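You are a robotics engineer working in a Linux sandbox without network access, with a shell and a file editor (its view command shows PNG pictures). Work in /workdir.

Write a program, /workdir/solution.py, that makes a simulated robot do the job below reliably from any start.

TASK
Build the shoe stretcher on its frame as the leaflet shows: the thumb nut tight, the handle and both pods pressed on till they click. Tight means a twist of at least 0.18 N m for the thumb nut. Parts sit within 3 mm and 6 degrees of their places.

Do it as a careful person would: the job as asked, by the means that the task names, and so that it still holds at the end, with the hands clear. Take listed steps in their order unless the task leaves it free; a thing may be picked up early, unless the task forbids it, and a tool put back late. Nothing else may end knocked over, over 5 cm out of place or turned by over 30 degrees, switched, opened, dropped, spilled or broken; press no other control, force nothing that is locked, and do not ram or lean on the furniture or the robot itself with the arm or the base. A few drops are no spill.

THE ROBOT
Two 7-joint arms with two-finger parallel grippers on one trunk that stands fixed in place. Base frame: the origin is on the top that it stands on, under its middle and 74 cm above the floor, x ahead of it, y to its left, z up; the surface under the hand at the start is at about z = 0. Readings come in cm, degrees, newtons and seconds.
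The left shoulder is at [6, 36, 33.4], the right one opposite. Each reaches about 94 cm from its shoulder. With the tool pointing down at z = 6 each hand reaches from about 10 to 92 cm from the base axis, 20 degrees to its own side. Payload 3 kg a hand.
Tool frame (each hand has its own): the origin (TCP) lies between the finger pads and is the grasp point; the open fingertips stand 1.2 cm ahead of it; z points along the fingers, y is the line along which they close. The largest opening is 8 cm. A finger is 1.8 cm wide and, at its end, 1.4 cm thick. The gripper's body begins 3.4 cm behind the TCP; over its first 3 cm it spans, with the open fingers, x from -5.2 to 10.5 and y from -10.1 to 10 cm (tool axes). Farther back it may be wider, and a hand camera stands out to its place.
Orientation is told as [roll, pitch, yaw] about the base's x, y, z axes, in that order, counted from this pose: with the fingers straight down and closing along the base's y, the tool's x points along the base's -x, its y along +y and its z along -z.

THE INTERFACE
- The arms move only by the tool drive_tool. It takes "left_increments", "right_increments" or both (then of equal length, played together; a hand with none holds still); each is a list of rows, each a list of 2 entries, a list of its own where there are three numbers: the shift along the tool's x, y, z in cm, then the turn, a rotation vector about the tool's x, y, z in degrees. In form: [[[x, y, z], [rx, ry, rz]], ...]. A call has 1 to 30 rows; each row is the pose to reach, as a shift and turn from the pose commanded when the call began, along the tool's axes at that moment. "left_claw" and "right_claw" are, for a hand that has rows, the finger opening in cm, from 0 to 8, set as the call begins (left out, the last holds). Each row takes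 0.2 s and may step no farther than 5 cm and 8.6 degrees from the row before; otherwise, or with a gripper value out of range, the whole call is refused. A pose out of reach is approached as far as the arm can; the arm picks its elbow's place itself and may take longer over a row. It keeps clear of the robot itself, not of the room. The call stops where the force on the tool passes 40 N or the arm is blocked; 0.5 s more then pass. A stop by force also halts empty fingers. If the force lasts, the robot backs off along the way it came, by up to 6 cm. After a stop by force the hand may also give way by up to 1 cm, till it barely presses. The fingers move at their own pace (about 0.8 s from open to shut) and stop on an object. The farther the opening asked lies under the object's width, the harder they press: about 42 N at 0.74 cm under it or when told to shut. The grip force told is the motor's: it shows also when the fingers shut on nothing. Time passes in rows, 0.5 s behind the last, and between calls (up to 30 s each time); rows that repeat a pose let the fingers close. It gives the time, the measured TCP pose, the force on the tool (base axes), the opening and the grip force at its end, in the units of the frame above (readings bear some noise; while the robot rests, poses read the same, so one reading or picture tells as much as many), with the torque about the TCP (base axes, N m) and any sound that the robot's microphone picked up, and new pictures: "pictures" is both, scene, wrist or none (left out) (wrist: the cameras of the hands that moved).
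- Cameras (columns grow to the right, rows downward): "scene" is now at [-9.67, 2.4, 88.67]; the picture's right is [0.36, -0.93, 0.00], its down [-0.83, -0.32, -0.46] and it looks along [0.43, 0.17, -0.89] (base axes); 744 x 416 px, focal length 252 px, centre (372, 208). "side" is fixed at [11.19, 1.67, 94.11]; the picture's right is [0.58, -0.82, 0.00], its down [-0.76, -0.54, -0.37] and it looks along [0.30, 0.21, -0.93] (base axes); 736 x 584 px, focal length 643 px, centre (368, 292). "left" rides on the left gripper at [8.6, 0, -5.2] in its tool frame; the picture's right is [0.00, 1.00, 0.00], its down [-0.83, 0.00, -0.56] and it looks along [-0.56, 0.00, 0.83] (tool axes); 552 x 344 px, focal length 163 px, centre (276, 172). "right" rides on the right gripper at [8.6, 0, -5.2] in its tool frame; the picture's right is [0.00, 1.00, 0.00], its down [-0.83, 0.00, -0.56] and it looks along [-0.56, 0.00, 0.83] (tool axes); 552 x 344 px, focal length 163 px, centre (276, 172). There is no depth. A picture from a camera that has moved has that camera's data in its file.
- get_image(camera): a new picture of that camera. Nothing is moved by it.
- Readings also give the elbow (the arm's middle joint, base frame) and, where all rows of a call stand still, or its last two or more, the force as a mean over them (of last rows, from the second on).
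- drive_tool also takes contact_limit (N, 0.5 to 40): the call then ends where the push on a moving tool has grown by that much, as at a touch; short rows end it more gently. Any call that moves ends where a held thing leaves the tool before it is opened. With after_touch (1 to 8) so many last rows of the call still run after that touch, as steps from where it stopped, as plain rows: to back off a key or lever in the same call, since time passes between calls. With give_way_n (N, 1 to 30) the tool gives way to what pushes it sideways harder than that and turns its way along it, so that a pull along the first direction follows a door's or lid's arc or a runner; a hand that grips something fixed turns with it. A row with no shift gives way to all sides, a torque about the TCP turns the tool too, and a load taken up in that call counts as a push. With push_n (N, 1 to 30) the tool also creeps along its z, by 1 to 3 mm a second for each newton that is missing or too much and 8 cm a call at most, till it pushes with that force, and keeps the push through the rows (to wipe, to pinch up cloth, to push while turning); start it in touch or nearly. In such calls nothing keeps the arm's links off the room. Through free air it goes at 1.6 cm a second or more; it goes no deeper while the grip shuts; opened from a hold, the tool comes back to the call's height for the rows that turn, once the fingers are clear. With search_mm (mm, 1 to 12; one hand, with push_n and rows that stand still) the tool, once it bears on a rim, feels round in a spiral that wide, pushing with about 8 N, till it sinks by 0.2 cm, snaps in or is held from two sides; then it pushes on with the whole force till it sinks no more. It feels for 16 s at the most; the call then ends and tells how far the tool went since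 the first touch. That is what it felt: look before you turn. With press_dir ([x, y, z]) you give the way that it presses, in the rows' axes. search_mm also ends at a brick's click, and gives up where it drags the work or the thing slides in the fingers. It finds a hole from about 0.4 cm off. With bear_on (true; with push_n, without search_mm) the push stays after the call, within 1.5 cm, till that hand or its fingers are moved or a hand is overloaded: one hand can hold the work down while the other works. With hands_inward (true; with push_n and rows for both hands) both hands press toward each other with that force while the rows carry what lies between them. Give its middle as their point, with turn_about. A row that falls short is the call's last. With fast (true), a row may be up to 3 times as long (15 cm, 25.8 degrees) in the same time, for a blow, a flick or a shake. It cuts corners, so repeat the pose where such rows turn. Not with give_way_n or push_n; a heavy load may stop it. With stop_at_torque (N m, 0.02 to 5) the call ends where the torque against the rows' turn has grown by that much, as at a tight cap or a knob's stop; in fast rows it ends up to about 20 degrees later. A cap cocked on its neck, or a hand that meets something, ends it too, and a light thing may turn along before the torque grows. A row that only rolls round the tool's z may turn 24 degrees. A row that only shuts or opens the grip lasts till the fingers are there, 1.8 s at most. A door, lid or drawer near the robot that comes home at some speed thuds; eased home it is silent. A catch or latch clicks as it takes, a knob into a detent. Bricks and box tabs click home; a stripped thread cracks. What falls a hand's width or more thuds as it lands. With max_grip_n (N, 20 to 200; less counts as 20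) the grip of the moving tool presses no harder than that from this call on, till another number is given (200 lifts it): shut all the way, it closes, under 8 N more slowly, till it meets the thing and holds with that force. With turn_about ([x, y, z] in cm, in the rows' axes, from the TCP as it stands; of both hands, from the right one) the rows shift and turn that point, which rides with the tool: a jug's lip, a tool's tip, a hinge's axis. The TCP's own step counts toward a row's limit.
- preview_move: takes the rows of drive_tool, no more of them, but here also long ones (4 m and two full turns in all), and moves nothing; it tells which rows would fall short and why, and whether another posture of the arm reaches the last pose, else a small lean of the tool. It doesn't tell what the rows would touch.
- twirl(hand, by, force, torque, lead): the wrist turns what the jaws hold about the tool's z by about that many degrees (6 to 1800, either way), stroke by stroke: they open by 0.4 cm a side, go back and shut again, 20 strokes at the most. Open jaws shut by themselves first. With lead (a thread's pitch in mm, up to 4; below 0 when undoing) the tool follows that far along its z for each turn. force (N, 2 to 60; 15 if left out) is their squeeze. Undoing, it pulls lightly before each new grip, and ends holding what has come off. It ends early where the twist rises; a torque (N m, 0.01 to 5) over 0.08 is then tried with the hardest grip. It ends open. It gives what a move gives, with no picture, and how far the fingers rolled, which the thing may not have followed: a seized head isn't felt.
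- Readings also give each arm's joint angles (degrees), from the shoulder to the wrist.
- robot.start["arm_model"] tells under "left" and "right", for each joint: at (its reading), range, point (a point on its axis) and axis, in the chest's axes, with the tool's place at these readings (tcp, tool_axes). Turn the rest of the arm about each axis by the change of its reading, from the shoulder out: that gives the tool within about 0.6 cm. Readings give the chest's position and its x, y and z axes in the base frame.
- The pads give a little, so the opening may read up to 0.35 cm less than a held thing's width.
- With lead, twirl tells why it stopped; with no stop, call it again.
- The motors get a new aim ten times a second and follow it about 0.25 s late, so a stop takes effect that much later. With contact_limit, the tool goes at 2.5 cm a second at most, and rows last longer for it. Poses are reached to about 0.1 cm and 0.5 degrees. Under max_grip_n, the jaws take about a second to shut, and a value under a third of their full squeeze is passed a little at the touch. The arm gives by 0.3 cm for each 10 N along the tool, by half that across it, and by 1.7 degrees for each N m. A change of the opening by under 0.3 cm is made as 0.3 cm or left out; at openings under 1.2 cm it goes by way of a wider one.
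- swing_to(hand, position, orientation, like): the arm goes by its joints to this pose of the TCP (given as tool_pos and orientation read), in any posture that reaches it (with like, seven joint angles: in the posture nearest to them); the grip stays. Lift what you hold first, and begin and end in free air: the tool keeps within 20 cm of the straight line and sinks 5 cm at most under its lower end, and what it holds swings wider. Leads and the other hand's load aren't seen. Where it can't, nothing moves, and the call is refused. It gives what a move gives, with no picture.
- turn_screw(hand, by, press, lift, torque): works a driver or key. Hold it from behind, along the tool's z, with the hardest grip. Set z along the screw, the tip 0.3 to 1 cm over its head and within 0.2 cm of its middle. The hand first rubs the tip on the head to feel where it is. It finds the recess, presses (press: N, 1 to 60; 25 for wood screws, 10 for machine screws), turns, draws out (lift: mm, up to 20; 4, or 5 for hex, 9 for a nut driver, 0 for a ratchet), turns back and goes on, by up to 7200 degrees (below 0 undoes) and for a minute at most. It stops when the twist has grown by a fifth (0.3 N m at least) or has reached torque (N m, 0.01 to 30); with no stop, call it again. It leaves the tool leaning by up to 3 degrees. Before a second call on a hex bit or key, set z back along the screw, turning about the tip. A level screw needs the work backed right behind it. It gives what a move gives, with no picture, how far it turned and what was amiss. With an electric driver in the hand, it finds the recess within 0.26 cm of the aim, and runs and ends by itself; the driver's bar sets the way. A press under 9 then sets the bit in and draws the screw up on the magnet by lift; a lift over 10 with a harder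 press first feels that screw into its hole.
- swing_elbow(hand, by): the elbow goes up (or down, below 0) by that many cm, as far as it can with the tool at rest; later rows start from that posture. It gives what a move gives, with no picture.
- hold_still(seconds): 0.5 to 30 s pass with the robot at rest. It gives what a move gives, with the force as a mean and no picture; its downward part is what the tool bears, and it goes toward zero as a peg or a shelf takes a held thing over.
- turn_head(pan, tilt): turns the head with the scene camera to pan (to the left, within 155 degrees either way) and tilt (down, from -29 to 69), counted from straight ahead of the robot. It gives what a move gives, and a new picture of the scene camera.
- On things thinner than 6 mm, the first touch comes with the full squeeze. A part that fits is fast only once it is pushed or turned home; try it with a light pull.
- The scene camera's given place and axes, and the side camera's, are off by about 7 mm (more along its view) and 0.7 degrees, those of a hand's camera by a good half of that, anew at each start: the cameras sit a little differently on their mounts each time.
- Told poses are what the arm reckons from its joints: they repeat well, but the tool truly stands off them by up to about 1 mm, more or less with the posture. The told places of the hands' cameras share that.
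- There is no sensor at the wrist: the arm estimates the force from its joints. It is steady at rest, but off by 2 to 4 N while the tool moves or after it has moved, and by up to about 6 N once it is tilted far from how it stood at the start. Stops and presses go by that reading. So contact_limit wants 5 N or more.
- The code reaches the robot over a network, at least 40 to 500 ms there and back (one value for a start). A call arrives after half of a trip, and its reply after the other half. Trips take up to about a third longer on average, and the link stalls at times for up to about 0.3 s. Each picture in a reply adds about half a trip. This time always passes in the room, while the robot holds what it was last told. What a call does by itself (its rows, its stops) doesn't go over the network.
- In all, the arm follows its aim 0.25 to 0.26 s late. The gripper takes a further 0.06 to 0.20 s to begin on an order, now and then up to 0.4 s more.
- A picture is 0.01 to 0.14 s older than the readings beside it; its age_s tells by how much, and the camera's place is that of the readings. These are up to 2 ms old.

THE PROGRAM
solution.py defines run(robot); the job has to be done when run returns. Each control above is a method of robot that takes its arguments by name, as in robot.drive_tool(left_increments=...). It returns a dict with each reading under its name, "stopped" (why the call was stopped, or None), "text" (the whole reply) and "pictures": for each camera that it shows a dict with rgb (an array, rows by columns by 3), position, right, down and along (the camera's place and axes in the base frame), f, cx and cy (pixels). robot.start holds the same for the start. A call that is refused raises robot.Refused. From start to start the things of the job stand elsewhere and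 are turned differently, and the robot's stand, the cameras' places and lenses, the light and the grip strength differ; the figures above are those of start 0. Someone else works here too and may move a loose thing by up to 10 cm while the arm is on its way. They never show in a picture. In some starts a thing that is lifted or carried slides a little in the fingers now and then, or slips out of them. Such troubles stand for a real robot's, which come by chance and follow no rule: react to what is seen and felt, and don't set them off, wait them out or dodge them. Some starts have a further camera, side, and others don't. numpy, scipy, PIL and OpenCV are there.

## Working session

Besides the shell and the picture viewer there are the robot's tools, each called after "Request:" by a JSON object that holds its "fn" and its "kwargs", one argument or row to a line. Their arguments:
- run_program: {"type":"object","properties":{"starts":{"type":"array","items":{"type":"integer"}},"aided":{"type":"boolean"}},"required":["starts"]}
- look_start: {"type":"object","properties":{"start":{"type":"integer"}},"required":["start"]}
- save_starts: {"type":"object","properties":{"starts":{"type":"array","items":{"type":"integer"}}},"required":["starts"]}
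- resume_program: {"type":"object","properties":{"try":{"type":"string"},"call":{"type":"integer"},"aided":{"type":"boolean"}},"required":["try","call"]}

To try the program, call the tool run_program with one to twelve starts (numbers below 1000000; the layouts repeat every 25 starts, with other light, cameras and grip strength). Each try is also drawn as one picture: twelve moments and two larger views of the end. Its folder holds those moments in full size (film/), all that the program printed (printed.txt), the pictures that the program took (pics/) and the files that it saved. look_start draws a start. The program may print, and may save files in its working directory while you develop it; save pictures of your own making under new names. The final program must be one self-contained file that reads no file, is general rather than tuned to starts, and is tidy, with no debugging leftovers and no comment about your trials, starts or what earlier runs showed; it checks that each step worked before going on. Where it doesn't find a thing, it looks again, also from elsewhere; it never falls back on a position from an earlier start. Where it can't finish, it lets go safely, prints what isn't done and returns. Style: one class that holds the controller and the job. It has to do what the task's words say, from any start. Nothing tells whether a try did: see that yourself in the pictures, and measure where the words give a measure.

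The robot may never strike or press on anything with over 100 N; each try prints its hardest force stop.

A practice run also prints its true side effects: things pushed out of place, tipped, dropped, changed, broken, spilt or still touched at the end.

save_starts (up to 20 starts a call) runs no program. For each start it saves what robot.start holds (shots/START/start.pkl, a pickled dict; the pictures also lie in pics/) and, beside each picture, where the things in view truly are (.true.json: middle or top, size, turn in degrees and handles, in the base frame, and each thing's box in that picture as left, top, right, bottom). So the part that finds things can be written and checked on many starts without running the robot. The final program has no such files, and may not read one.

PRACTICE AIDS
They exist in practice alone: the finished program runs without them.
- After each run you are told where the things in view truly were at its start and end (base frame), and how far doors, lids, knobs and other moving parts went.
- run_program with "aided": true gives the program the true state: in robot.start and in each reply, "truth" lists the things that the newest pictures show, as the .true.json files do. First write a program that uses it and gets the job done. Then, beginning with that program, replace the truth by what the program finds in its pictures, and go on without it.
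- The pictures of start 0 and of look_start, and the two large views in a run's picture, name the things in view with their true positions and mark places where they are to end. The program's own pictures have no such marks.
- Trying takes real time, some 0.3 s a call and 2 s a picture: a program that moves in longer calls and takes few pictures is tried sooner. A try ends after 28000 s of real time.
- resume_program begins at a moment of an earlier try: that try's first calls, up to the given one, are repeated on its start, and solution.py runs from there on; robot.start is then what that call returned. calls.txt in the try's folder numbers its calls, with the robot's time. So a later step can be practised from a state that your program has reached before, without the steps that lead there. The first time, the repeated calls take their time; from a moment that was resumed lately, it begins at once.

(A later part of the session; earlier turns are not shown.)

```bash
cd /workdir && cat src/c_arm.py src/d_vision.py
```

```text
# ---------------------------------------------------------------- arm kinematics

COLUMN_RADII = np.array([9.6, 9.6, 6.7, 5.3, 8.1, 8.3])
LIMB_RADII = np.array([6, 5.5, 4, 2.9, 4.9, 7.2, 5, 5, 4.5, 4.2, 4.2, 1.8, 3, 3])


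def arm_chain(model, chest):
    """The joints of robot.start["arm_model"] in the base frame."""
    tool = np.eye(4)
    tool[:3, :3] = Rotation.from_matrix(np.transpose(model["tool_axes"])).as_matrix()
    tool[:3, 3] = np.add(model["tcp"], chest)
    axis = unit(np.array(model["axis"], float))
    cross = np.cross(np.eye(3), axis[:, None])
    low, high = np.transpose(model["range"])
    return Record(at=np.array(model["at"]), low=low, high=high, axis=axis, cross=cross, square=cross @ cross,
                  point=np.add(model["point"], chest), tool=tool)


def forward(chain, joints):
    """Tool poses, joint points and joint axes for rows of joint angles."""
    angle = np.radians(joints - chain.at)[..., None, None]
    turns = np.eye(3) + np.sin(angle) * chain.cross + (1 - np.cos(angle)) * chain.square
    R, t = np.tile(np.eye(3), (len(joints), 1, 1)), np.zeros((len(joints), 3))
    points, axes = [], []
    for i in range(7):
        points.append(R @ chain.point[i] + t)
        axes.append(R @ chain.axis[i])
        R = R @ turns[:, i]
        t = points[-1] - R @ chain.point[i]
    tool = np.tile(np.eye(4), (len(joints), 1, 1))
    tool[:, :3, :3], tool[:, :3, 3] = R @ chain.tool[:3, :3], R @ chain.tool[:3, 3] + t
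    return tool, np.stack(points, 1), np.stack(axes, 1)


def inverse(chain, goal, joints, rounds):
    """Moves rows of joint angles by least steps toward a tool pose; tells which of them got there."""
    low, high = chain.low + 1.5, chain.high - 1.5
    for remaining in range(rounds, -1, -1):
        tool, points, axes = forward(chain, joints)
        turn = Rotation.from_matrix(goal[:3, :3] @ tool[:, :3, :3].transpose(0, 2, 1)).as_rotvec()
        error = np.c_[goal[:3, 3] - tool[:, :3, 3], 20 * turn]
        there = norm(error, axis=1) < 0.15
        if there.all() or not remaining:
            return joints, there
        J = np.concatenate([np.cross(axes, tool[:, None, :3, 3] - points), 20 * axes], 2)
        J = J * np.where((joints <= low) | (joints >= high), 0.2, 1)[..., None]
        move = np.degrees(J @ np.linalg.solve(J.transpose(0, 2, 1) @ J + np.eye(6), error[..., None]))[..., 0]
        move *= np.minimum(1, 30 / (np.abs(move).max(1, keepdims=True) + 1e-9))
        joints = np.clip(joints + move, low, high)


def arm_balls(chain, joints):
    """Centres of the balls that fill the arm's column (COLUMN_RADII) and its forearm and hand (LIMB_RADII)."""
    tool, point, axis = forward(chain, joints)
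    shoulder, wrist = point[:, 1], point[:, 5]
    column = [shoulder - (0, 0, h) for h in (27, 21, 15, 9)] + [shoulder + s * axis[:, 1] for s in (-6, 6)]
    limb = [wrist + back * axis[:, 4] - aside * axis[:, 5] for back, aside in ((28, 0), (22, 0), (15, 5), (8, 6.6), (0, 7), (0, 0))]
    hand = [(0, 0, -24), (0, 0, -19), (0, 0, -14), (0, -7, -6.5), (0, 7, -6.5), (8, 0, -6), (0, -3.5, -1), (0, 3.5, -1)]
    return np.stack(column, 1), np.concatenate([np.stack(limb, 1), carry(tool, hand)], 1)


def postures(chain, tool):
    """Different sets of joint angles that reach a tool pose."""
    x, y, _ = tool[:3, 3] - chain.point[0]
    bearing = np.degrees(np.arctan2(y, x))
    wrists = ((0, 60), (-80, 20), (80, 20), (-150, -10), (150, -10))
    seeds = [(swing - bearing, 15, -swing, 130, *wrist, roll) for swing, wrist, roll in product(range(-70, 71, 35), wrists, (-160, -45, 70))]
    joints, there = inverse(chain, tool, np.clip(seeds, chain.low, chain.high), 14)
    return joints[there]


# ---------------------------------------------------------------- pictures

PALM_ROW = 286
NOTHING = np.zeros((0, 3, 3))

# Ranges of brightness, warmth (red against blue) and purple (both against green), as logarithms against the table top.
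PAINTS = {
    "wood": [(-2, 2), (0.07, 0.42), (-0.12, 0.08)],
    "steel": [(-0.9, 2), (-0.6, -0.17), (0, 0.25)],
    "white": [(-0.35, 2), (-0.5, -0.12), (0, 0.2)],
    "black": [(-3, -0.05), (-0.7, -0.2), (0.02, 0.28)],
    "brass": [(-2, 2), (0.2, 1.5), (-1, -0.14)],
    "blue": [(-2, 2), (-2, -0.62), (0.1, 0.6)],
    "red": [(-3, 1), (0.1, 2), (0.4, 2)],
}


def camera_pose(picture):
    T = pose(picture["position"])
    T[:3, :3] = Rotation.from_matrix(np.transpose([picture[k] for k in ("right", "down", "along")])).as_matrix()
    return T


def project(view, points):
    local = (points - view.camera[:3, 3]) @ view.camera[:3, :3]
    return view.centre + view.f * local[..., :2] / np.maximum(local[..., 2:], 1)


def sample(image, pixels, method=cv2.INTER_LINEAR):
    """Values at any array of pixels; zero outside of the picture."""
    flat = pixels.reshape(-1, 2).astype(np.float32)
    rows = np.resize(flat, (len(flat) // 256 + 1, 256, 2))
    values = cv2.remap(image, rows, None, method).reshape(-1, *image.shape[2:])
    return values[:len(flat)].reshape(pixels.shape[:-1] + image.shape[2:])


def fingers(opening):
    """The two fingers as solids in the tool frame."""
    levels = ((1.15, 0.9, 0, 1.6), (-0.6, 0.95, 0, 1.7), (-2.4, 1.1, 0.7, 2.9), (-3.4, 1.1, 0.7, 2.9))
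    return [np.array([box(-x, x, side * (opening / 2 + inner), side * (opening / 2 + outer), z, z)[0]
                      for z, x, inner, outer in levels]) for side in (-1, 1)]


def tints(image):
    red, green, blue = cv2.split(np.log(cv2.GaussianBlur(image, (0, 0), 0.8) + 12))
    light = (red + green + blue) / 3
    tint = cv2.merge([light, red - blue + 0.12 * light, red + blue - 2 * green])
    middle = tint[:215:4, 60:-60:4].reshape(-1, 3)
    low, high = np.percentile(middle[:, 1], [40, 80])
    return tint - np.median(middle[(middle[:, 1] >= low) & (middle[:, 1] <= high)], 0)


def ridges(tint):
    """For each pixel, how clearly an edge runs near it, as a vector of the doubled angle of its normal."""
    dx, dy = (cv2.Sobel(tint, -1, *order, scale=1 / 8) * np.float32([1, 1.5, 1.5]) for order in ((1, 0), (0, 1)))
    doubled = np.dstack([(dx * dx - dy * dy).sum(2), (2 * dx * dy).sum(2)])
    return cv2.GaussianBlur(doubled / (norm(doubled, axis=2, keepdims=True) + 0.04 ** 2), (0, 0), 1.3)


def paint_map(view, paint):
    """For each pixel, how well it fits a paint and whether it is free. Washed-out pixels tell nothing about the pale paints."""
    if paint not in view.paints:
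        low, high = np.float32(PAINTS[paint]).T
        inside = np.minimum(view.tint - low, high - view.tint) / np.float32([0.5, 0.1, 0.08])
        fits = np.clip(inside + 0.5, 0, 1).prod(2)
        if paint not in ("black", "blue", "red"):
            fits = np.maximum(fits, np.clip((view.image.max(2) - 238) / 25, 0, 0.5))
        view.paints[paint] = np.dstack([fits * view.free, view.free])
    return view.paints[paint]


def make_view(picture, tool, opening, mount):
    image = picture["rgb"].astype(np.float32)
    solids = [carry(tool, rings) for rings in fingers(opening)]
    view = Record(image=image, tint=tints(image), paints={}, tool=tool, camera=tool @ mount, f=picture["f"],
                  centre=np.array([picture["cx"], picture["cy"]]) - 0.5,
                  fingers=np.concatenate([faces(rings)[0] for rings in solids]))
    free = np.zeros(image.shape[:2], np.uint8)
    free[:PALM_ROW] = 1
    for rings in solids:
        cv2.fillConvexPoly(free, cv2.convexHull(project(view, rings.reshape(-1, 3)).astype(np.int32)), 0)
    view.free = cv2.erode(free, np.ones((5, 5), np.uint8)).astype(np.float32)
    view.ridges = np.dstack([ridges(view.tint) * view.free[..., None], view.free])
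    return view


def worth(view, points):
    """How much a picture tells about points: nothing where they are covered or far off."""
    distance = norm(points - view.camera[:3, 3], axis=-1)
    return sample(view.free, project(view, points)) * np.clip((58 - distance) / 40, 0, 1) ** 2


# ---------------------------------------------------------------- measuring a pose

def drawn(edges, eye):
    """Which edge samples show as an outline or a crease, from one eye or from rows of them (the thing's axes)."""
    eye = np.float32(np.insert(eye, 3, 1, axis=-1) / norm(eye - edges.point.mean(0), axis=-1, keepdims=True))
    left, right = eye @ edges.left, eye @ edges.right
    return (left * right < 0) | (np.minimum(left, right) > edges.least)


def hidden(eye, points, triangles, slack):
    """Which points lie more than slack behind a triangle."""
    corners = (triangles - eye).astype(np.float32)
    normal = np.cross(corners[:, 1] - corners[:, 0], corners[:, 2] - corners[:, 0])
    depth = (normal * corners[:, 0]).sum(1)
    corners, normal, depth = corners[depth < 0], normal[depth < 0], depth[depth < 0]
    ray = points - eye
    ray = (ray * (1 - slack / norm(ray, axis=1))[:, None]).astype(np.float32)
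    hit = ray @ normal.T < depth
    for i in range(3):
        hit &= ray @ np.cross(corners[:, i], corners[:, i - 2]).T < 0
    return hit.any(1)


def edge_near(view, pixels, normal, reach):
    """How far along the normals the likeliest edges lie, and their contrast."""
    steps = np.arange(-reach - 1, reach + 1.01, 0.5)
    beside = normal[:, ::-1] * (1, -1) * np.array([-0.8, 0, 0.8])[:, None, None]
    profile = sample(view.image, (pixels + beside)[:, :, None] + steps[:, None] * normal[:, None], cv2.INTER_CUBIC).mean(0)
    change = profile[:, 2:] - profile[:, :-2]
    slope = np.sqrt((change ** 2).mean(2) + 4 * change.var(2))
    peak = (slope[:, 1:-1] >= slope[:, :-2]) & (slope[:, 1:-1] > slope[:, 2:])
    merit = peak * np.sqrt(slope[:, 1:-1]) * np.exp(-0.5 * (steps[2:-2] / (0.8 * reach)) ** 2)
    best, rows = merit.argmax(1), np.arange(len(pixels))
    before, top, after = (slope[rows, best + k] for k in range(3))
    offset = steps[best + 2] + 0.5 * np.clip(0.5 * (before - after) / (before - 2 * top + after - 1e-9), -0.5, 0.5)
    return offset, peak.any(1) * top / (profile.mean((1, 2)) + 25)


def match(shape, T, view, covers, reach):
    """Pairs a thing's edges with those of a picture; reach is in cm at the thing."""
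    edges, eye = shape.fine, view.camera[:3, 3]
    index = np.flatnonzero(drawn(edges, carry(inv(T), eye)))
    points = carry(T, edges.point[index])
    pixels = project(view, points)
    depth = (points - eye) @ view.camera[:3, 2]
    tangent = (project(view, points + 0.05 * edges.tangent[index] @ T[:3, :3].T) - pixels) / 0.05
    length = norm(tangent, axis=1) * edges.length[index]
    keep = (pixels > 5).all(1) & (pixels < (view.image.shape[1] - 6, PALM_ROW)).all(1) & (depth > 2) & (length > 0.3)
    keep[keep] = ~hidden(eye, points[keep], carry(T, shape.triangles), np.where(edges.is_rim[index[keep]], 1.3, 0.25))
    corners = project(view, covers)
    covers = covers[(corners.max(1) > pixels.min(0, initial=999)).all(1) & (corners.min(1) < pixels.max(0, initial=0)).all(1)]
    keep[keep] = ~hidden(eye, points[keep], np.concatenate([view.fingers, covers]), 0.15)
    points, pixels, depth, normal = points[keep], pixels[keep], depth[keep], unit(tangent[keep])[:, ::-1] * (1, -1)
    span = np.round(np.clip(reach * view.f / max(norm(carry(T, shape.centre) - eye), 8), 1.5, 14))
    offset, contrast = edge_near(view, pixels, normal, span)
    slope = np.c_[view.f * normal, -(normal * (pixels - view.centre)).sum(1)] / depth[:, None]
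    return Record(points=points, pixels=pixels, slope=slope @ view.camera[:3, :3].T, offset=offset,
                  length=np.minimum(length[keep], 4) / 4, sure=np.minimum(contrast / 0.09, 1) ** 2,
                  tolerance=np.full(len(offset), span / 4))


def joined(matches):
    return Record(**{key: np.concatenate([vars(m)[key] for m in matches]) for key in vars(matches[0])})


def rates(found, frame):
    """Pixels that matched edges move for each cm and degree of a step in the given frame."""
    slope = found.slope @ frame[:3, :3]
    return np.c_[slope, np.radians(np.cross(carry(inv(frame), found.points), slope))]


def best_step(J, found, pull, spread):
    """Robust least squares with a prior that lies at pull."""
    step = np.zeros(len(spread))
    for power in (1, 1, 1, 2, 2, 2):
        weight = found.length * found.sure / (1 + ((found.offset - J @ step) / found.tolerance) ** 2) ** power
        step = np.linalg.solve((J.T * weight) @ J + np.diag(spread ** -2.0), (J.T * weight) @ found.offset + pull / spread ** 2)
    return step


def refine(shape, T, views, covers, spread, reaches, pivot=None):
    """The pose near T that fits the pictures best. Spread: how far off T may be, along and about the axes of the pivot."""
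    pivot = pose(carry(T, shape.centre)) if pivot is None else pivot
    total = np.eye(4)
    for reach in reaches:
        found = joined([match(shape, pivot @ total @ inv(pivot) @ T, view, covers, reach) for view in views])
        total = nudge(best_step(rates(found, pivot), found, -step_of(total), np.array(spread, float))) @ total
    return pivot @ total @ inv(pivot) @ T


def support(shape, T, views, covers):
    """The share of a thing's edges that the pictures bear out."""
    found = joined([match(shape, T, view, covers, 0.3) for view in views])
    return (found.length * found.sure * np.exp(-found.offset ** 2 / 2)).sum() / (found.length.sum() + 1)


def calibrate(frame, views, mount):
    """The pose of the frame and the camera's true mount, from pictures of the frame from several sides."""
    told, level = mount, at_height(pose(frame[:3, 3], yaw=heading(frame)), 0)
    for reach in (0.9, 0.7, 0.5, 0.4, 0.3, 0.2, 0.2, 0.15, 0.15):
        matches = [match(SHAPES["frame"], frame, view, NOTHING, reach) for view in views]
        found = joined(matches)
        J = np.c_[rates(found, frame), -np.concatenate([rates(m, view.camera) for m, view in zip(matches, views)])]
        step = best_step(J, found, np.r_[step_of(inv(frame) @ level), step_of(inv(mount) @ told)],
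                         np.array([3, 3, 0.02, 0.1, 0.1, 10, 0.4, 0.4, 0.6, 0.4, 0.4, 0.4]))
        frame, mount = frame @ nudge(step[:6]), mount @ nudge(step[6:])
        for view in views:
            view.camera = view.tool @ mount
    return frame, mount


# ---------------------------------------------------------------- finding a thing

def likeness(shape, poses, views):
    """How well the three best pictures of each of many poses show a thing there: shares for its edges and its paint."""
    edges = shape.coarse
    weights = np.array([worth(view, poses[:, :3, :3] @ shape.centre + poses[:, :3, 3]) for view in views])
    weights *= weights >= np.sort(weights, 0)[-3:][0]
    sums = np.zeros((2 + 2 * len(shape.coats), len(poses)))
    for view, weight in zip(views, weights):
        rows = np.flatnonzero(weight)
        seen = (inv(view.camera) @ poses[rows])[:, :3].astype(np.float32)
        eye = -np.einsum("nji,nj->ni", seen[..., :3], seen[..., 3])

        def pixels(points, shown):
            points = np.c_[points, np.ones(len(points))].astype(np.float32)
            x, y, z = ((seen[:, axis] @ points.T).ravel()[shown] for axis in range(3))
            return np.stack([x, y], 1) * (view.f / np.maximum(z, 1))[:, None] + np.float32(view.centre)

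        def add(slot, shown, count, values):
            sums[slot, rows] += weight[rows] * np.bincount(shown // count, values, len(rows))

        shown, count = np.flatnonzero(drawn(edges, eye)), len(edges.point)
        at = pixels(edges.point, shown)
        x, y = (pixels(edges.point + edges.tangent * edges.length[:, None] / 10, shown) - at).T
        length = np.hypot(x, y) + 1e-6
        across, diagonal, free = sample(view.ridges, at).T
        add(0, shown, count, ((y * y - x * x) * across - 2 * x * y * diagonal) / length)
        add(1, shown, count, length * free)
        for k, (paint, (points, normals)) in enumerate(shape.coats.items(), 1):
            shown = np.flatnonzero(unit(eye - shape.centre) @ normals.T > 0.3)
            for slot, values in enumerate(sample(paint_map(view, paint), pixels(points, shown)).T):
                add(2 * k + slot, shown, len(points), values)
    shares = sums[::2] / (sums[1::2] + 0.1 * sums[1::2].max(1, keepdims=True) + 1e-6)
    return shares[0], shares[1:].mean(0)


def turned_about(poses, point, turns, shifts):
    """Rows of poses, each turned about a point of the thing and shifted, both in the base frame's axes."""
    moved = poses.copy()
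    moved[:, :3, :3] = Rotation.from_rotvec(turns, degrees=True).as_matrix() @ poses[:, :3, :3]
    moved[:, :3, 3] += (poses[:, :3, :3] - moved[:, :3, :3]) @ point + shifts
    return moved


def leaders(poses, merit, count, cell):
    """The best poses, no two of them alike."""
    order = np.argsort(-merit)
    keys = np.round(np.c_[poses[:, :3, 3] / cell, 1.5 * poses[:, :3, 0]][order])
    return order[np.sort(np.unique(keys, axis=0, return_index=True)[1])[:count]]


def guesses(shape, stances, views, area, loose, rng):
    """Likely poses of a thing that stands in an area (two corners) as in one of the stances, give or take loose."""
    paint, (points, _) = list(shape.coats.items())[-1]
    core, around = points.mean(0), (int(6 * np.ptp(points, axis=0).max()) | 1,) * 2
    spots = np.mgrid[area[0][0]:area[1][0]:0.4, area[0][1]:area[1][1]:0.4].transpose(1, 2, 0)
    heights = np.round(stances[:, 2, :3] @ core + stances[:, 2, 3], 0 if len(stances) > 9 else 1)
    poses = []
    for height in np.unique(heights):
        places = np.insert(spots, 2, height, axis=2)
        weights = [worth(view, places) for view in views]
        heat = sum(w * sample(paint_map(view, paint), project(view, places))[..., 0] for w, view in zip(weights, views))
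        heat /= sum(weights) + 0.05
        heat = np.maximum(heat - cv2.blur(heat, around), 0.02).ravel() ** 3
        count = int(3000 * np.mean(heights == height) * (1 + loose)) + 1
        chosen = rng.choice(stances[heights == height], count)
        shifts = rng.choice(places.reshape(-1, 3), count, p=heat / heat.sum()) - chosen[:, :3, :3] @ core - chosen[:, :3, 3]
        poses.append(turned_about(chosen, core, np.outer(rng.uniform(-180, 180, count), (0, 0, 1)), shifts * (1, 1, 0)))
    poses = np.concatenate(poses)
    for scale in (1, 0.7, 0.5, 0.35, 0.25):
        best = leaders(poses, sum(likeness(shape, poses, views)), int(90 * scale ** 2 * (1 + loose)), 1.5)
        kept = np.repeat(poses[best], int(12 / scale), 0)
        noise = scale * rng.normal(size=(len(kept), 6)) * rng.uniform(0, 1.3, (len(kept), 1))
        turns = noise[:, 3:] * (loose, loose, 1) * np.minimum(90 / shape.radius, 40)
        poses = turned_about(kept, core, turns, noise[:, :3] * (1, 1, loose) * (0.4 + 0.06 * shape.radius))
    return poses[leaders(poses, sum(likeness(shape, poses, views)), 4, 1.5)]
```

```bash
cd /workdir && cat src/e_parts.py src/f_plan.py
```

```text
# ---------------------------------------------------------------- how the parts are held and where they go

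def grips(point, width, slack, yaw=0, leans=(0,), rolls=(0,), cost=0, firm=True, proud=0):
    """Tool poses in a part's axes, with the camera on either side; a leaning tool keeps its lowest corner as high.

    Only a firm grip serves for mounting. With the part on its seat, the fingers may reach by proud into the assembly.
    """
    found = []
    for lean, roll, flip in product(leans, rolls, (np.eye(4), FLIP)):
        lift = 0.9 * np.sin(np.radians(abs(lean))) - 1.2 * (1 - np.cos(np.radians(lean)))
        tool = pose(np.add(point, (0, 0, lift)), yaw=yaw) @ pose(roll=roll) @ pose(pitch=lean) @ DOWN @ flip
        found.append(Record(tool=tool, width=width, opening=min(width + slack, 8), firm=firm, proud=proud,
                            cost=cost + abs(lean) / 12 + abs(roll) / 8))
    return found


def spins(step, ends=(0,)):
    return [pose(roll=roll, yaw=yaw) for roll in range(0, 360, step) for yaw in ends]


def part(seat, run_in, grips, stances, alike=(np.eye(4),), way=(0, 0, -1)):
    """Seat and way are in the frame's axes. The part starts run_in before its seat."""
    return Record(seat=seat, run_in=run_in, grips=grips, stances=np.array(stances), alike=np.array(alike),
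                  way=np.array(way, float))


LEANS = (0, -15, 15, -30, 30, -45, 45)
UPRIGHT = [np.eye(4)]


def half_part(side, tail):
    holds = grips((tail[0], side * 1.35, tail[1]), 2.1, 2.2, leans=(0, -12, 12), proud=3)
    for x, y, z, width in ((-2.6, 1.65, 3.4, 3.3), (0.3, 1.9, 2.3, 3.7), (2.8, 1.75, 1.9, 3.5)):
        holds += grips((x, side * y, z), width, 2, leans=LEANS[:5], rolls=(0, -8, 8, -16, 16), cost=1, firm=False)
    return part(pose((6.36, side * 0.42, 1.4)), 5.5, holds, UPRIGHT)


def pod_part(name, side):
    holds = grips((-1.15, 0, 0.55), 1.5, 1.3, leans=(-12, -16), cost=-1, proud=0.5)
    holds += grips((-0.3, 0, 0.58), 1.5, 1.1, leans=LEANS, firm=False)
    for yaw in (30, 60, 90, 120, 150):
        holds += grips((-0.15, 0, 0.58), 2, 1.1, yaw, LEANS, cost=3, firm=False)
    seat = pose(np.add((6.36, side * 0.42, 1.67), SOCKETS[name]), pitch=90)
    return part(seat, 1.8, holds, [pose((0, 0, 0.8))], spins(10))


NUT_ON_TABLE = pose((0, 0, 0.7), pitch=90)
NUT_GRIPS = grips((0, 0, 1.5), 2.4, 1.2) + grips((0, 0, 1.4), 2.4, 1.0, leans=LEANS, cost=0.5, firm=False)
SPINDLE_GRIPS = (grips((0.6, 0, 0.62), 0.7, 1.8, proud=3) + grips((4.3, 0, 0.95), 1.5, 1.4, leans=LEANS, cost=1)
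                 + [grip for x in (0.3, -2.6, -4.3, -7.5) for grip in grips((x, 0, 0.62), 0.7, 1.6, leans=LEANS, cost=1 - x / 2)])

PARTS = {
    "left half": half_part(1, (-6.3, 3)),
    "right half": half_part(-1, (-6.7, 3.2)),
    "spindle": part(pose((-6.53, 0, 3.8)), 2.4, SPINDLE_GRIPS,
                    [pose((0, 0, 2.65)), pose((0, 0, 0.75), pitch=-2.4)], spins(15)),
    "heel": part(pose((-7.33, 0, 1.4)), 4.8,
                 grips((1.2, 0, 3.2), 5.3, 2.2, leans=LEANS[:5]) + grips((1.2, 0, 4.2), 5.1, 2.2, leans=LEANS[:5], cost=1)
                 + grips((0.3, 0, 4.2), 5.1, 2.2, 90, LEANS[:5], cost=1, firm=False), UPRIGHT),
    "yoke": part(pose((3.06, 0, 5.95)), 1.7,
                 grips((-1.2, 0, 0.8), 4.5, 1.5, leans=LEANS[:3], proud=0.3) + grips((0, 0, 0.85), 3.8, 0.9, 90, cost=1, proud=0.4)
                 + grips((-1.2, 0, 0.45), 4.5, 1.2, leans=LEANS[:3], rolls=(-10, 10), firm=False),
                 [pose((0, 0, 1.75)), pose((0, 0, 0.15))]),
    "nut": part(pose((4.12, 0, 6.8), pitch=90), 1.6,
                [Record(**{**vars(grip), "tool": inv(NUT_ON_TABLE) @ grip.tool}) for grip in NUT_GRIPS], [NUT_ON_TABLE], spins(15)),
    "wheel": part(pose((-12.38, 0, 3.8)), 4.4, grips((0, 0, 0.5), 3.7, 1.5, leans=LEANS[:3]),
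                  [pose((0, 0, 3.4)), pose((0, 0, 1.92))], spins(15, (0, 180)), (1, 0, 0)),
    "handle": part(pose((-15.8, 0, 3.8)), 2.6,
                   grips((-0.6, 0, 0.82), 2.3, 1.4, leans=LEANS) + grips((-1.85, 0, 0.3), 2.3, 1.4, leans=LEANS, cost=0.5)
                   + grips((0, 0, 0.82), 4.6, 1.2, 90, LEANS, firm=False),
                   [pose((0, 0, 2.58)), pose((0, 0, 1.23))], spins(10), (1, 0, 0)),
    "white pod": pod_part("white pod", 1),
    "blue pod": pod_part("blue pod", -1),
}
ORDER = list(PARTS)

# ---------------------------------------------------------------- keeping clear

CELL = 0.25
SPOTS = np.mgrid[-15:95:CELL, -70:115:CELL].transpose(1, 2, 0)
MAST = (1.6, 0.8)
SHOULDERS = ((6, 36), (6, -36))

HAND = np.concatenate([skin(faces(rings)[0], 0.9)[0] for rings in (
    box(-2.2, 2.2, -10.2, 10.2, -4.4, -3.4), box(-3.2, 3.2, -10.2, 10.2, -10, -4.4), box(-5.2, -3.2, -1.6, 1.6, -9, -4.4),
    box(3.2, 7.2, -1.6, 1.6, -9, -5), box(7.2, 10.5, -1.6, 1.6, -8, -4.2), lathe([(4.6, -20), (4.6, -10)]))]
    + [np.linspace((x, -y, z), (x, y, z), 17) for x, y, z in
       ((-2.2, 10.2, -3.4), (2.2, 10.2, -3.4), (-3.2, 10.2, -4.4), (3.2, 10.2, -4.4), (-5.2, 1.6, -4.4), (10.5, 1.6, -4.2))])
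FINGERS = np.concatenate([np.r_[skin(faces(rings)[0], 0.35)[0], rings[0]] for rings in fingers(0)])
FINGER_SIDES = np.outer(np.repeat([-0.5, 0.5], len(FINGERS) // 2), (0, 1, 0))


def cells(points):
    index = np.clip(np.round((points[..., :2] - SPOTS[0, 0]) / CELL).astype(int), 0, np.subtract(SPOTS.shape[:2], 1))
    return index[..., 0], index[..., 1]


def terrain(world):
    """A map of heights: the things, the leaflet behind the frame, the work places on both sides and the robot."""
    along, across = carry(inv(world["frame"]), np.insert(SPOTS, 2, 0, axis=2))[..., :2].transpose(2, 0, 1)
    leaflets = (np.abs(along + 2.2) < 21.5) | (along > 31) | (along < -44)
    heights = np.clip(1.4 * (across - 18.3), 0, 27) * leaflets
    heights = np.maximum(heights, np.select([along < -56, along < -45, along > 29.5], [7, 1.5, 2.4], 0)).astype(np.float32)
    heights[norm(SPOTS - MAST, axis=2) < 5] = 100
    for name, T in world.items():
        points = carry(T, SHAPES[name].cloud)
        np.maximum.at(heights, cells(points), np.float32(points[:, 2]))
    ground = Record(heights=heights, grown={}, for_arm=cv2.dilate(heights, disc(6)))
    for shoulder in SHOULDERS:
        heights[norm(SPOTS - shoulder, axis=2) < 7.5] = 42
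    return ground


def disc(radius):
    reach = int(radius / CELL)
    return np.uint8(np.hypot(*np.mgrid[-reach:reach + 1, -reach:reach + 1]) <= reach + 0.3)


def headroom(ground, tools, points, aside):
    """For each tool pose, how high points that ride with it stay over all that lies within aside of them."""
    if aside not in ground.grown:
        ground.grown[aside] = cv2.dilate(ground.heights, disc(aside))
    points = carry(tools, points)
    return (points[..., 2] - ground.grown[aside][cells(points)]).min(1)


def cramp(ground, tools, grip, opening, allowance=0):
    """A cost for how tightly the hand fits at each tool pose; infinite where it doesn't."""
    cost = np.full(len(tools), np.inf)
    rows = np.flatnonzero((tools[:, 2, 2] < -0.15) & (np.abs(tools[:, 2, 1]) < 0.52))
    tips = np.concatenate([FINGERS + width * FINGER_SIDES for width in (grip.width, opening)])
    for price, finger_gap, hand_gap in ((6, 0, 0.25), (3, 0.25, 0.5), (1, 0.25, 1), (0, 0.5, 1.5)):
        rows = rows[headroom(ground, tools[rows], HAND, hand_gap) > 0.15 + hand_gap / 2]
        rows = rows[headroom(ground, tools[rows], tips, finger_gap * (not allowance)) > 0.04 - allowance]
        cost[rows] = price + 8 * np.abs(tools[rows, 2, 1])
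    return cost


def leeway(chain, ground, joints):
    """For rows of joint angles, about how many cm the arm is from its limits, from itself and from the room."""
    column, limb = arm_balls(chain, joints)
    own = norm(column[:, :, None] - limb[:, None], axis=3) - COLUMN_RADII[:, None] - LIMB_RADII
    room = limb[:, :8, 2] - LIMB_RADII[:8] - ground.for_arm[cells(limb[:, :8])]
    limits = np.minimum(joints - chain.low, chain.high - joints) / 4 - 0.4
    return np.minimum.reduce([own.min((1, 2)), room.min(1), limits.min(1)])


def follow(chain, ground, joints, path):
    """The least leeway of each posture while the tool follows a path; below zero where it can't."""
    least = np.full(len(joints), 3.0)
    for tool in path:
        if not (least > 0).any():
            break
        joints, there = inverse(chain, tool, joints, 4)
        least = np.where(there, np.minimum(least, leeway(chain, ground, joints)), -9)
    return least


def ways(ground, A, B, opening, load=np.zeros((0, 3))):
    """Paths from over A to over B that stay as low as the hand and its load allow, the plainest first."""
    yaw = (heading(B @ pose(yaw=90)) - heading(A @ pose(yaw=90)) + 180) % 360 - 180
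    tilt = step_of(inv(A) @ pose(yaw=-yaw) @ B)[3:]
    shift = B[:3, 3] - A[:3, 3]
    points = np.r_[HAND, FINGERS + opening * FINGER_SIDES, load]
    for turn_at, turn in product((None, 0.5, 1, 0), [yaw] + [yaw - np.copysign(360, yaw)] * int(abs(yaw) > 30)):
        corners = np.array([(0, 0), (1, 1)] if turn_at is None else [(0, 0), (turn_at, 0), (turn_at, 1), (1, 1)], float)
        steps = (np.diff(corners, axis=0) * (norm(shift) / 3, (abs(turn) + norm(tilt)) / 8)).max(1)
        marks = np.r_[0, np.cumsum(steps + 1e-6)]
        at = np.linspace(0, marks[-1], 2 * int(np.ceil(marks[-1])) + 1)
        moved, turned = (np.interp(at, marks, share)[:, None] for share in corners.T)
        path = np.tile(A, (len(at), 1, 1))
        path[:, :3, :3] = (Rotation.from_euler("z", turned * turn, degrees=True).as_matrix() @ A[:3, :3]
                           @ Rotation.from_rotvec(turned * tilt, degrees=True).as_matrix())
        path[:, :3, 3] += moved * shift
        needed = path[:, 2, 3] + np.maximum(0, 0.9 - headroom(ground, path, points, 1.25))
        gaps = np.abs(np.subtract.outer(np.arange(len(at)), np.arange(len(at))))
        path[:, 2, 3] = (needed - 1.2 * np.maximum(gaps - 2, 0)).max(1)
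        if path[:, 2, 3].max() < max(A[2, 3], B[2, 3], 25) + 1:
            yield list(path[::2])


def through(*poses):
    """Rows along straight lines through poses, the first left out."""
    return [row for A, B in zip(poses, poses[1:]) for row in line(A, B, 4.5, 8.4)]


# ---------------------------------------------------------------- choosing a move

STAGING_COST = 4


def choices(name, world, ends, mounting):
    """Pairs of tool poses that take a part and put it down in one of the poses ends, the best first."""
    item = PARTS[name]
    ground = terrain({other: T for other, T in world.items() if other != name})
    found = []
    for grip in item.grips:
        if grip.firm or not mounting:
            takes, puts = world[name] @ item.alike @ grip.tool, ends @ grip.tool
            take_costs = cramp(ground, takes, grip, grip.opening)
            if np.isfinite(take_costs).any():
                put_costs = cramp(ground, puts, grip, grip.width + 0.8, grip.proud * mounting)
                turns = np.degrees(np.arccos(np.clip((np.einsum("aij,bij->ab", takes[:, :3, :3], puts[:, :3, :3]) - 1) / 2, -1, 1)))
                costs = grip.cost + take_costs[:, None] + put_costs + turns / 90
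                found += [Record(cost=costs[i, j], grip=grip, take=takes[i], put=puts[j], end=ends[j], mounting=mounting)
                          for i, j in np.argwhere(np.isfinite(costs))]
    return ground, sorted(found, key=lambda move: move.cost)


def first_move(chain, name, world, ends, run_in, mounting):
    """The best move that the arm can make in one go, with its path; run_in leads to the end pose."""
    ground, moves = choices(name, world, ends, mounting)
    known = {}

    def usable(tool):
        key = tool.round(2).tobytes()
        if key not in known:
            joints = postures(chain, tool)
            known[key] = joints[leeway(chain, ground, joints) > 0.3] if len(joints) else joints
        return known[key]

    reachable = (move for move in moves if len(known) < 90 and len(usable(move.take)) and len(usable(move.put)))
    for move, _ in zip(reachable, range(15)):
        before = shifted(move.put, -run_in)
        load = carry(inv(move.grip.tool), SHAPES[name].hull)
        for way in ways(ground, move.take, before, move.grip.width, load):
            move.path = through(move.take, *way, before, move.put)
            if follow(chain, ground, usable(move.take), move.path).max() > 0.3:
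                return move
    return None


def seat_of(name, world):
    return world["frame"] @ PARTS[name].seat


def mounting_move(chain, name, world):
    item = PARTS[name]
    return first_move(chain, name, world, seat_of(name, world) @ item.alike, world["frame"][:3, :3] @ item.way * item.run_in, True)


def roomy_spots(chain, name, world):
    """Places on the table to put a part down, the roomiest near by first."""
    heights = terrain({other: T for other, T in world.items() if other != name}).heights
    heights[np.abs(SPOTS[..., 1] - world["frame"][1, 3]) > 34] += 1
    low, high = (cv2.distanceTransform(np.uint8(heights < top), cv2.DIST_L2, 5) * CELL for top in (0.1, 4.5))
    merit = (np.minimum(low - SHAPES[name].radius, 5) + np.minimum(high, 14) / 2 - norm(SPOTS - world[name][:2, 3], axis=2) / 12
             - np.maximum(np.abs(norm(SPOTS - chain.point[0, :2], axis=2) - 42) - 13, 0) / 2 - np.maximum(18 - SPOTS[..., 0], 0))
    for _ in range(3):
        spot = SPOTS.reshape(-1, 2)[merit.argmax()]
        yield np.r_[spot, 0]
        merit[norm(SPOTS - spot, axis=2) < 12] = -99


def staging_move(chain, name, world, later):
    """A move to a roomy place from which the part can be mounted in the later world; its cost counts both."""
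    stance = shifted(PARTS[name].stances[-1], -SHAPES[name].centre * (1, 1, 0))
    for spot in roomy_spots(chain, name, world):
        ends = np.array([pose(spot, yaw=yaw) @ stance for yaw in range(0, 360, 20)])
        while len(ends) and (move := first_move(chain, name, world, ends, np.array([0, 0, -2.0]), False)):
            if then := mounting_move(chain, name, {**later, name: move.end}):
                move.cost += then.cost + STAGING_COST
                return move
            ends = ends[[apart(end, move.end)[1] > 50 for end in ends]]
    return None


def next_move(chain, name, world):
    """Mounts a part, or first puts it somewhere better."""
    moves = [mounting_move(chain, name, world)]
    if not moves[0] or moves[0].cost > STAGING_COST + 2:
        moves.append(staging_move(chain, name, world, world))
    return min(filter(None, moves), key=lambda move: move.cost, default=None)


def early_move(chain, name, world):
    """A move that gets a part out of a place that the parts before it would wall in, if it lies in one."""
    later = {**world, **{other: seat_of(other, world) for other in ORDER[:ORDER.index(name)]}}
    late = next_move(chain, name, later)
    if late and late.cost < 2 * STAGING_COST:
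        return None
    early = staging_move(chain, name, world, later)
    return early if early and (not late or early.cost < late.cost - 2) else None
```

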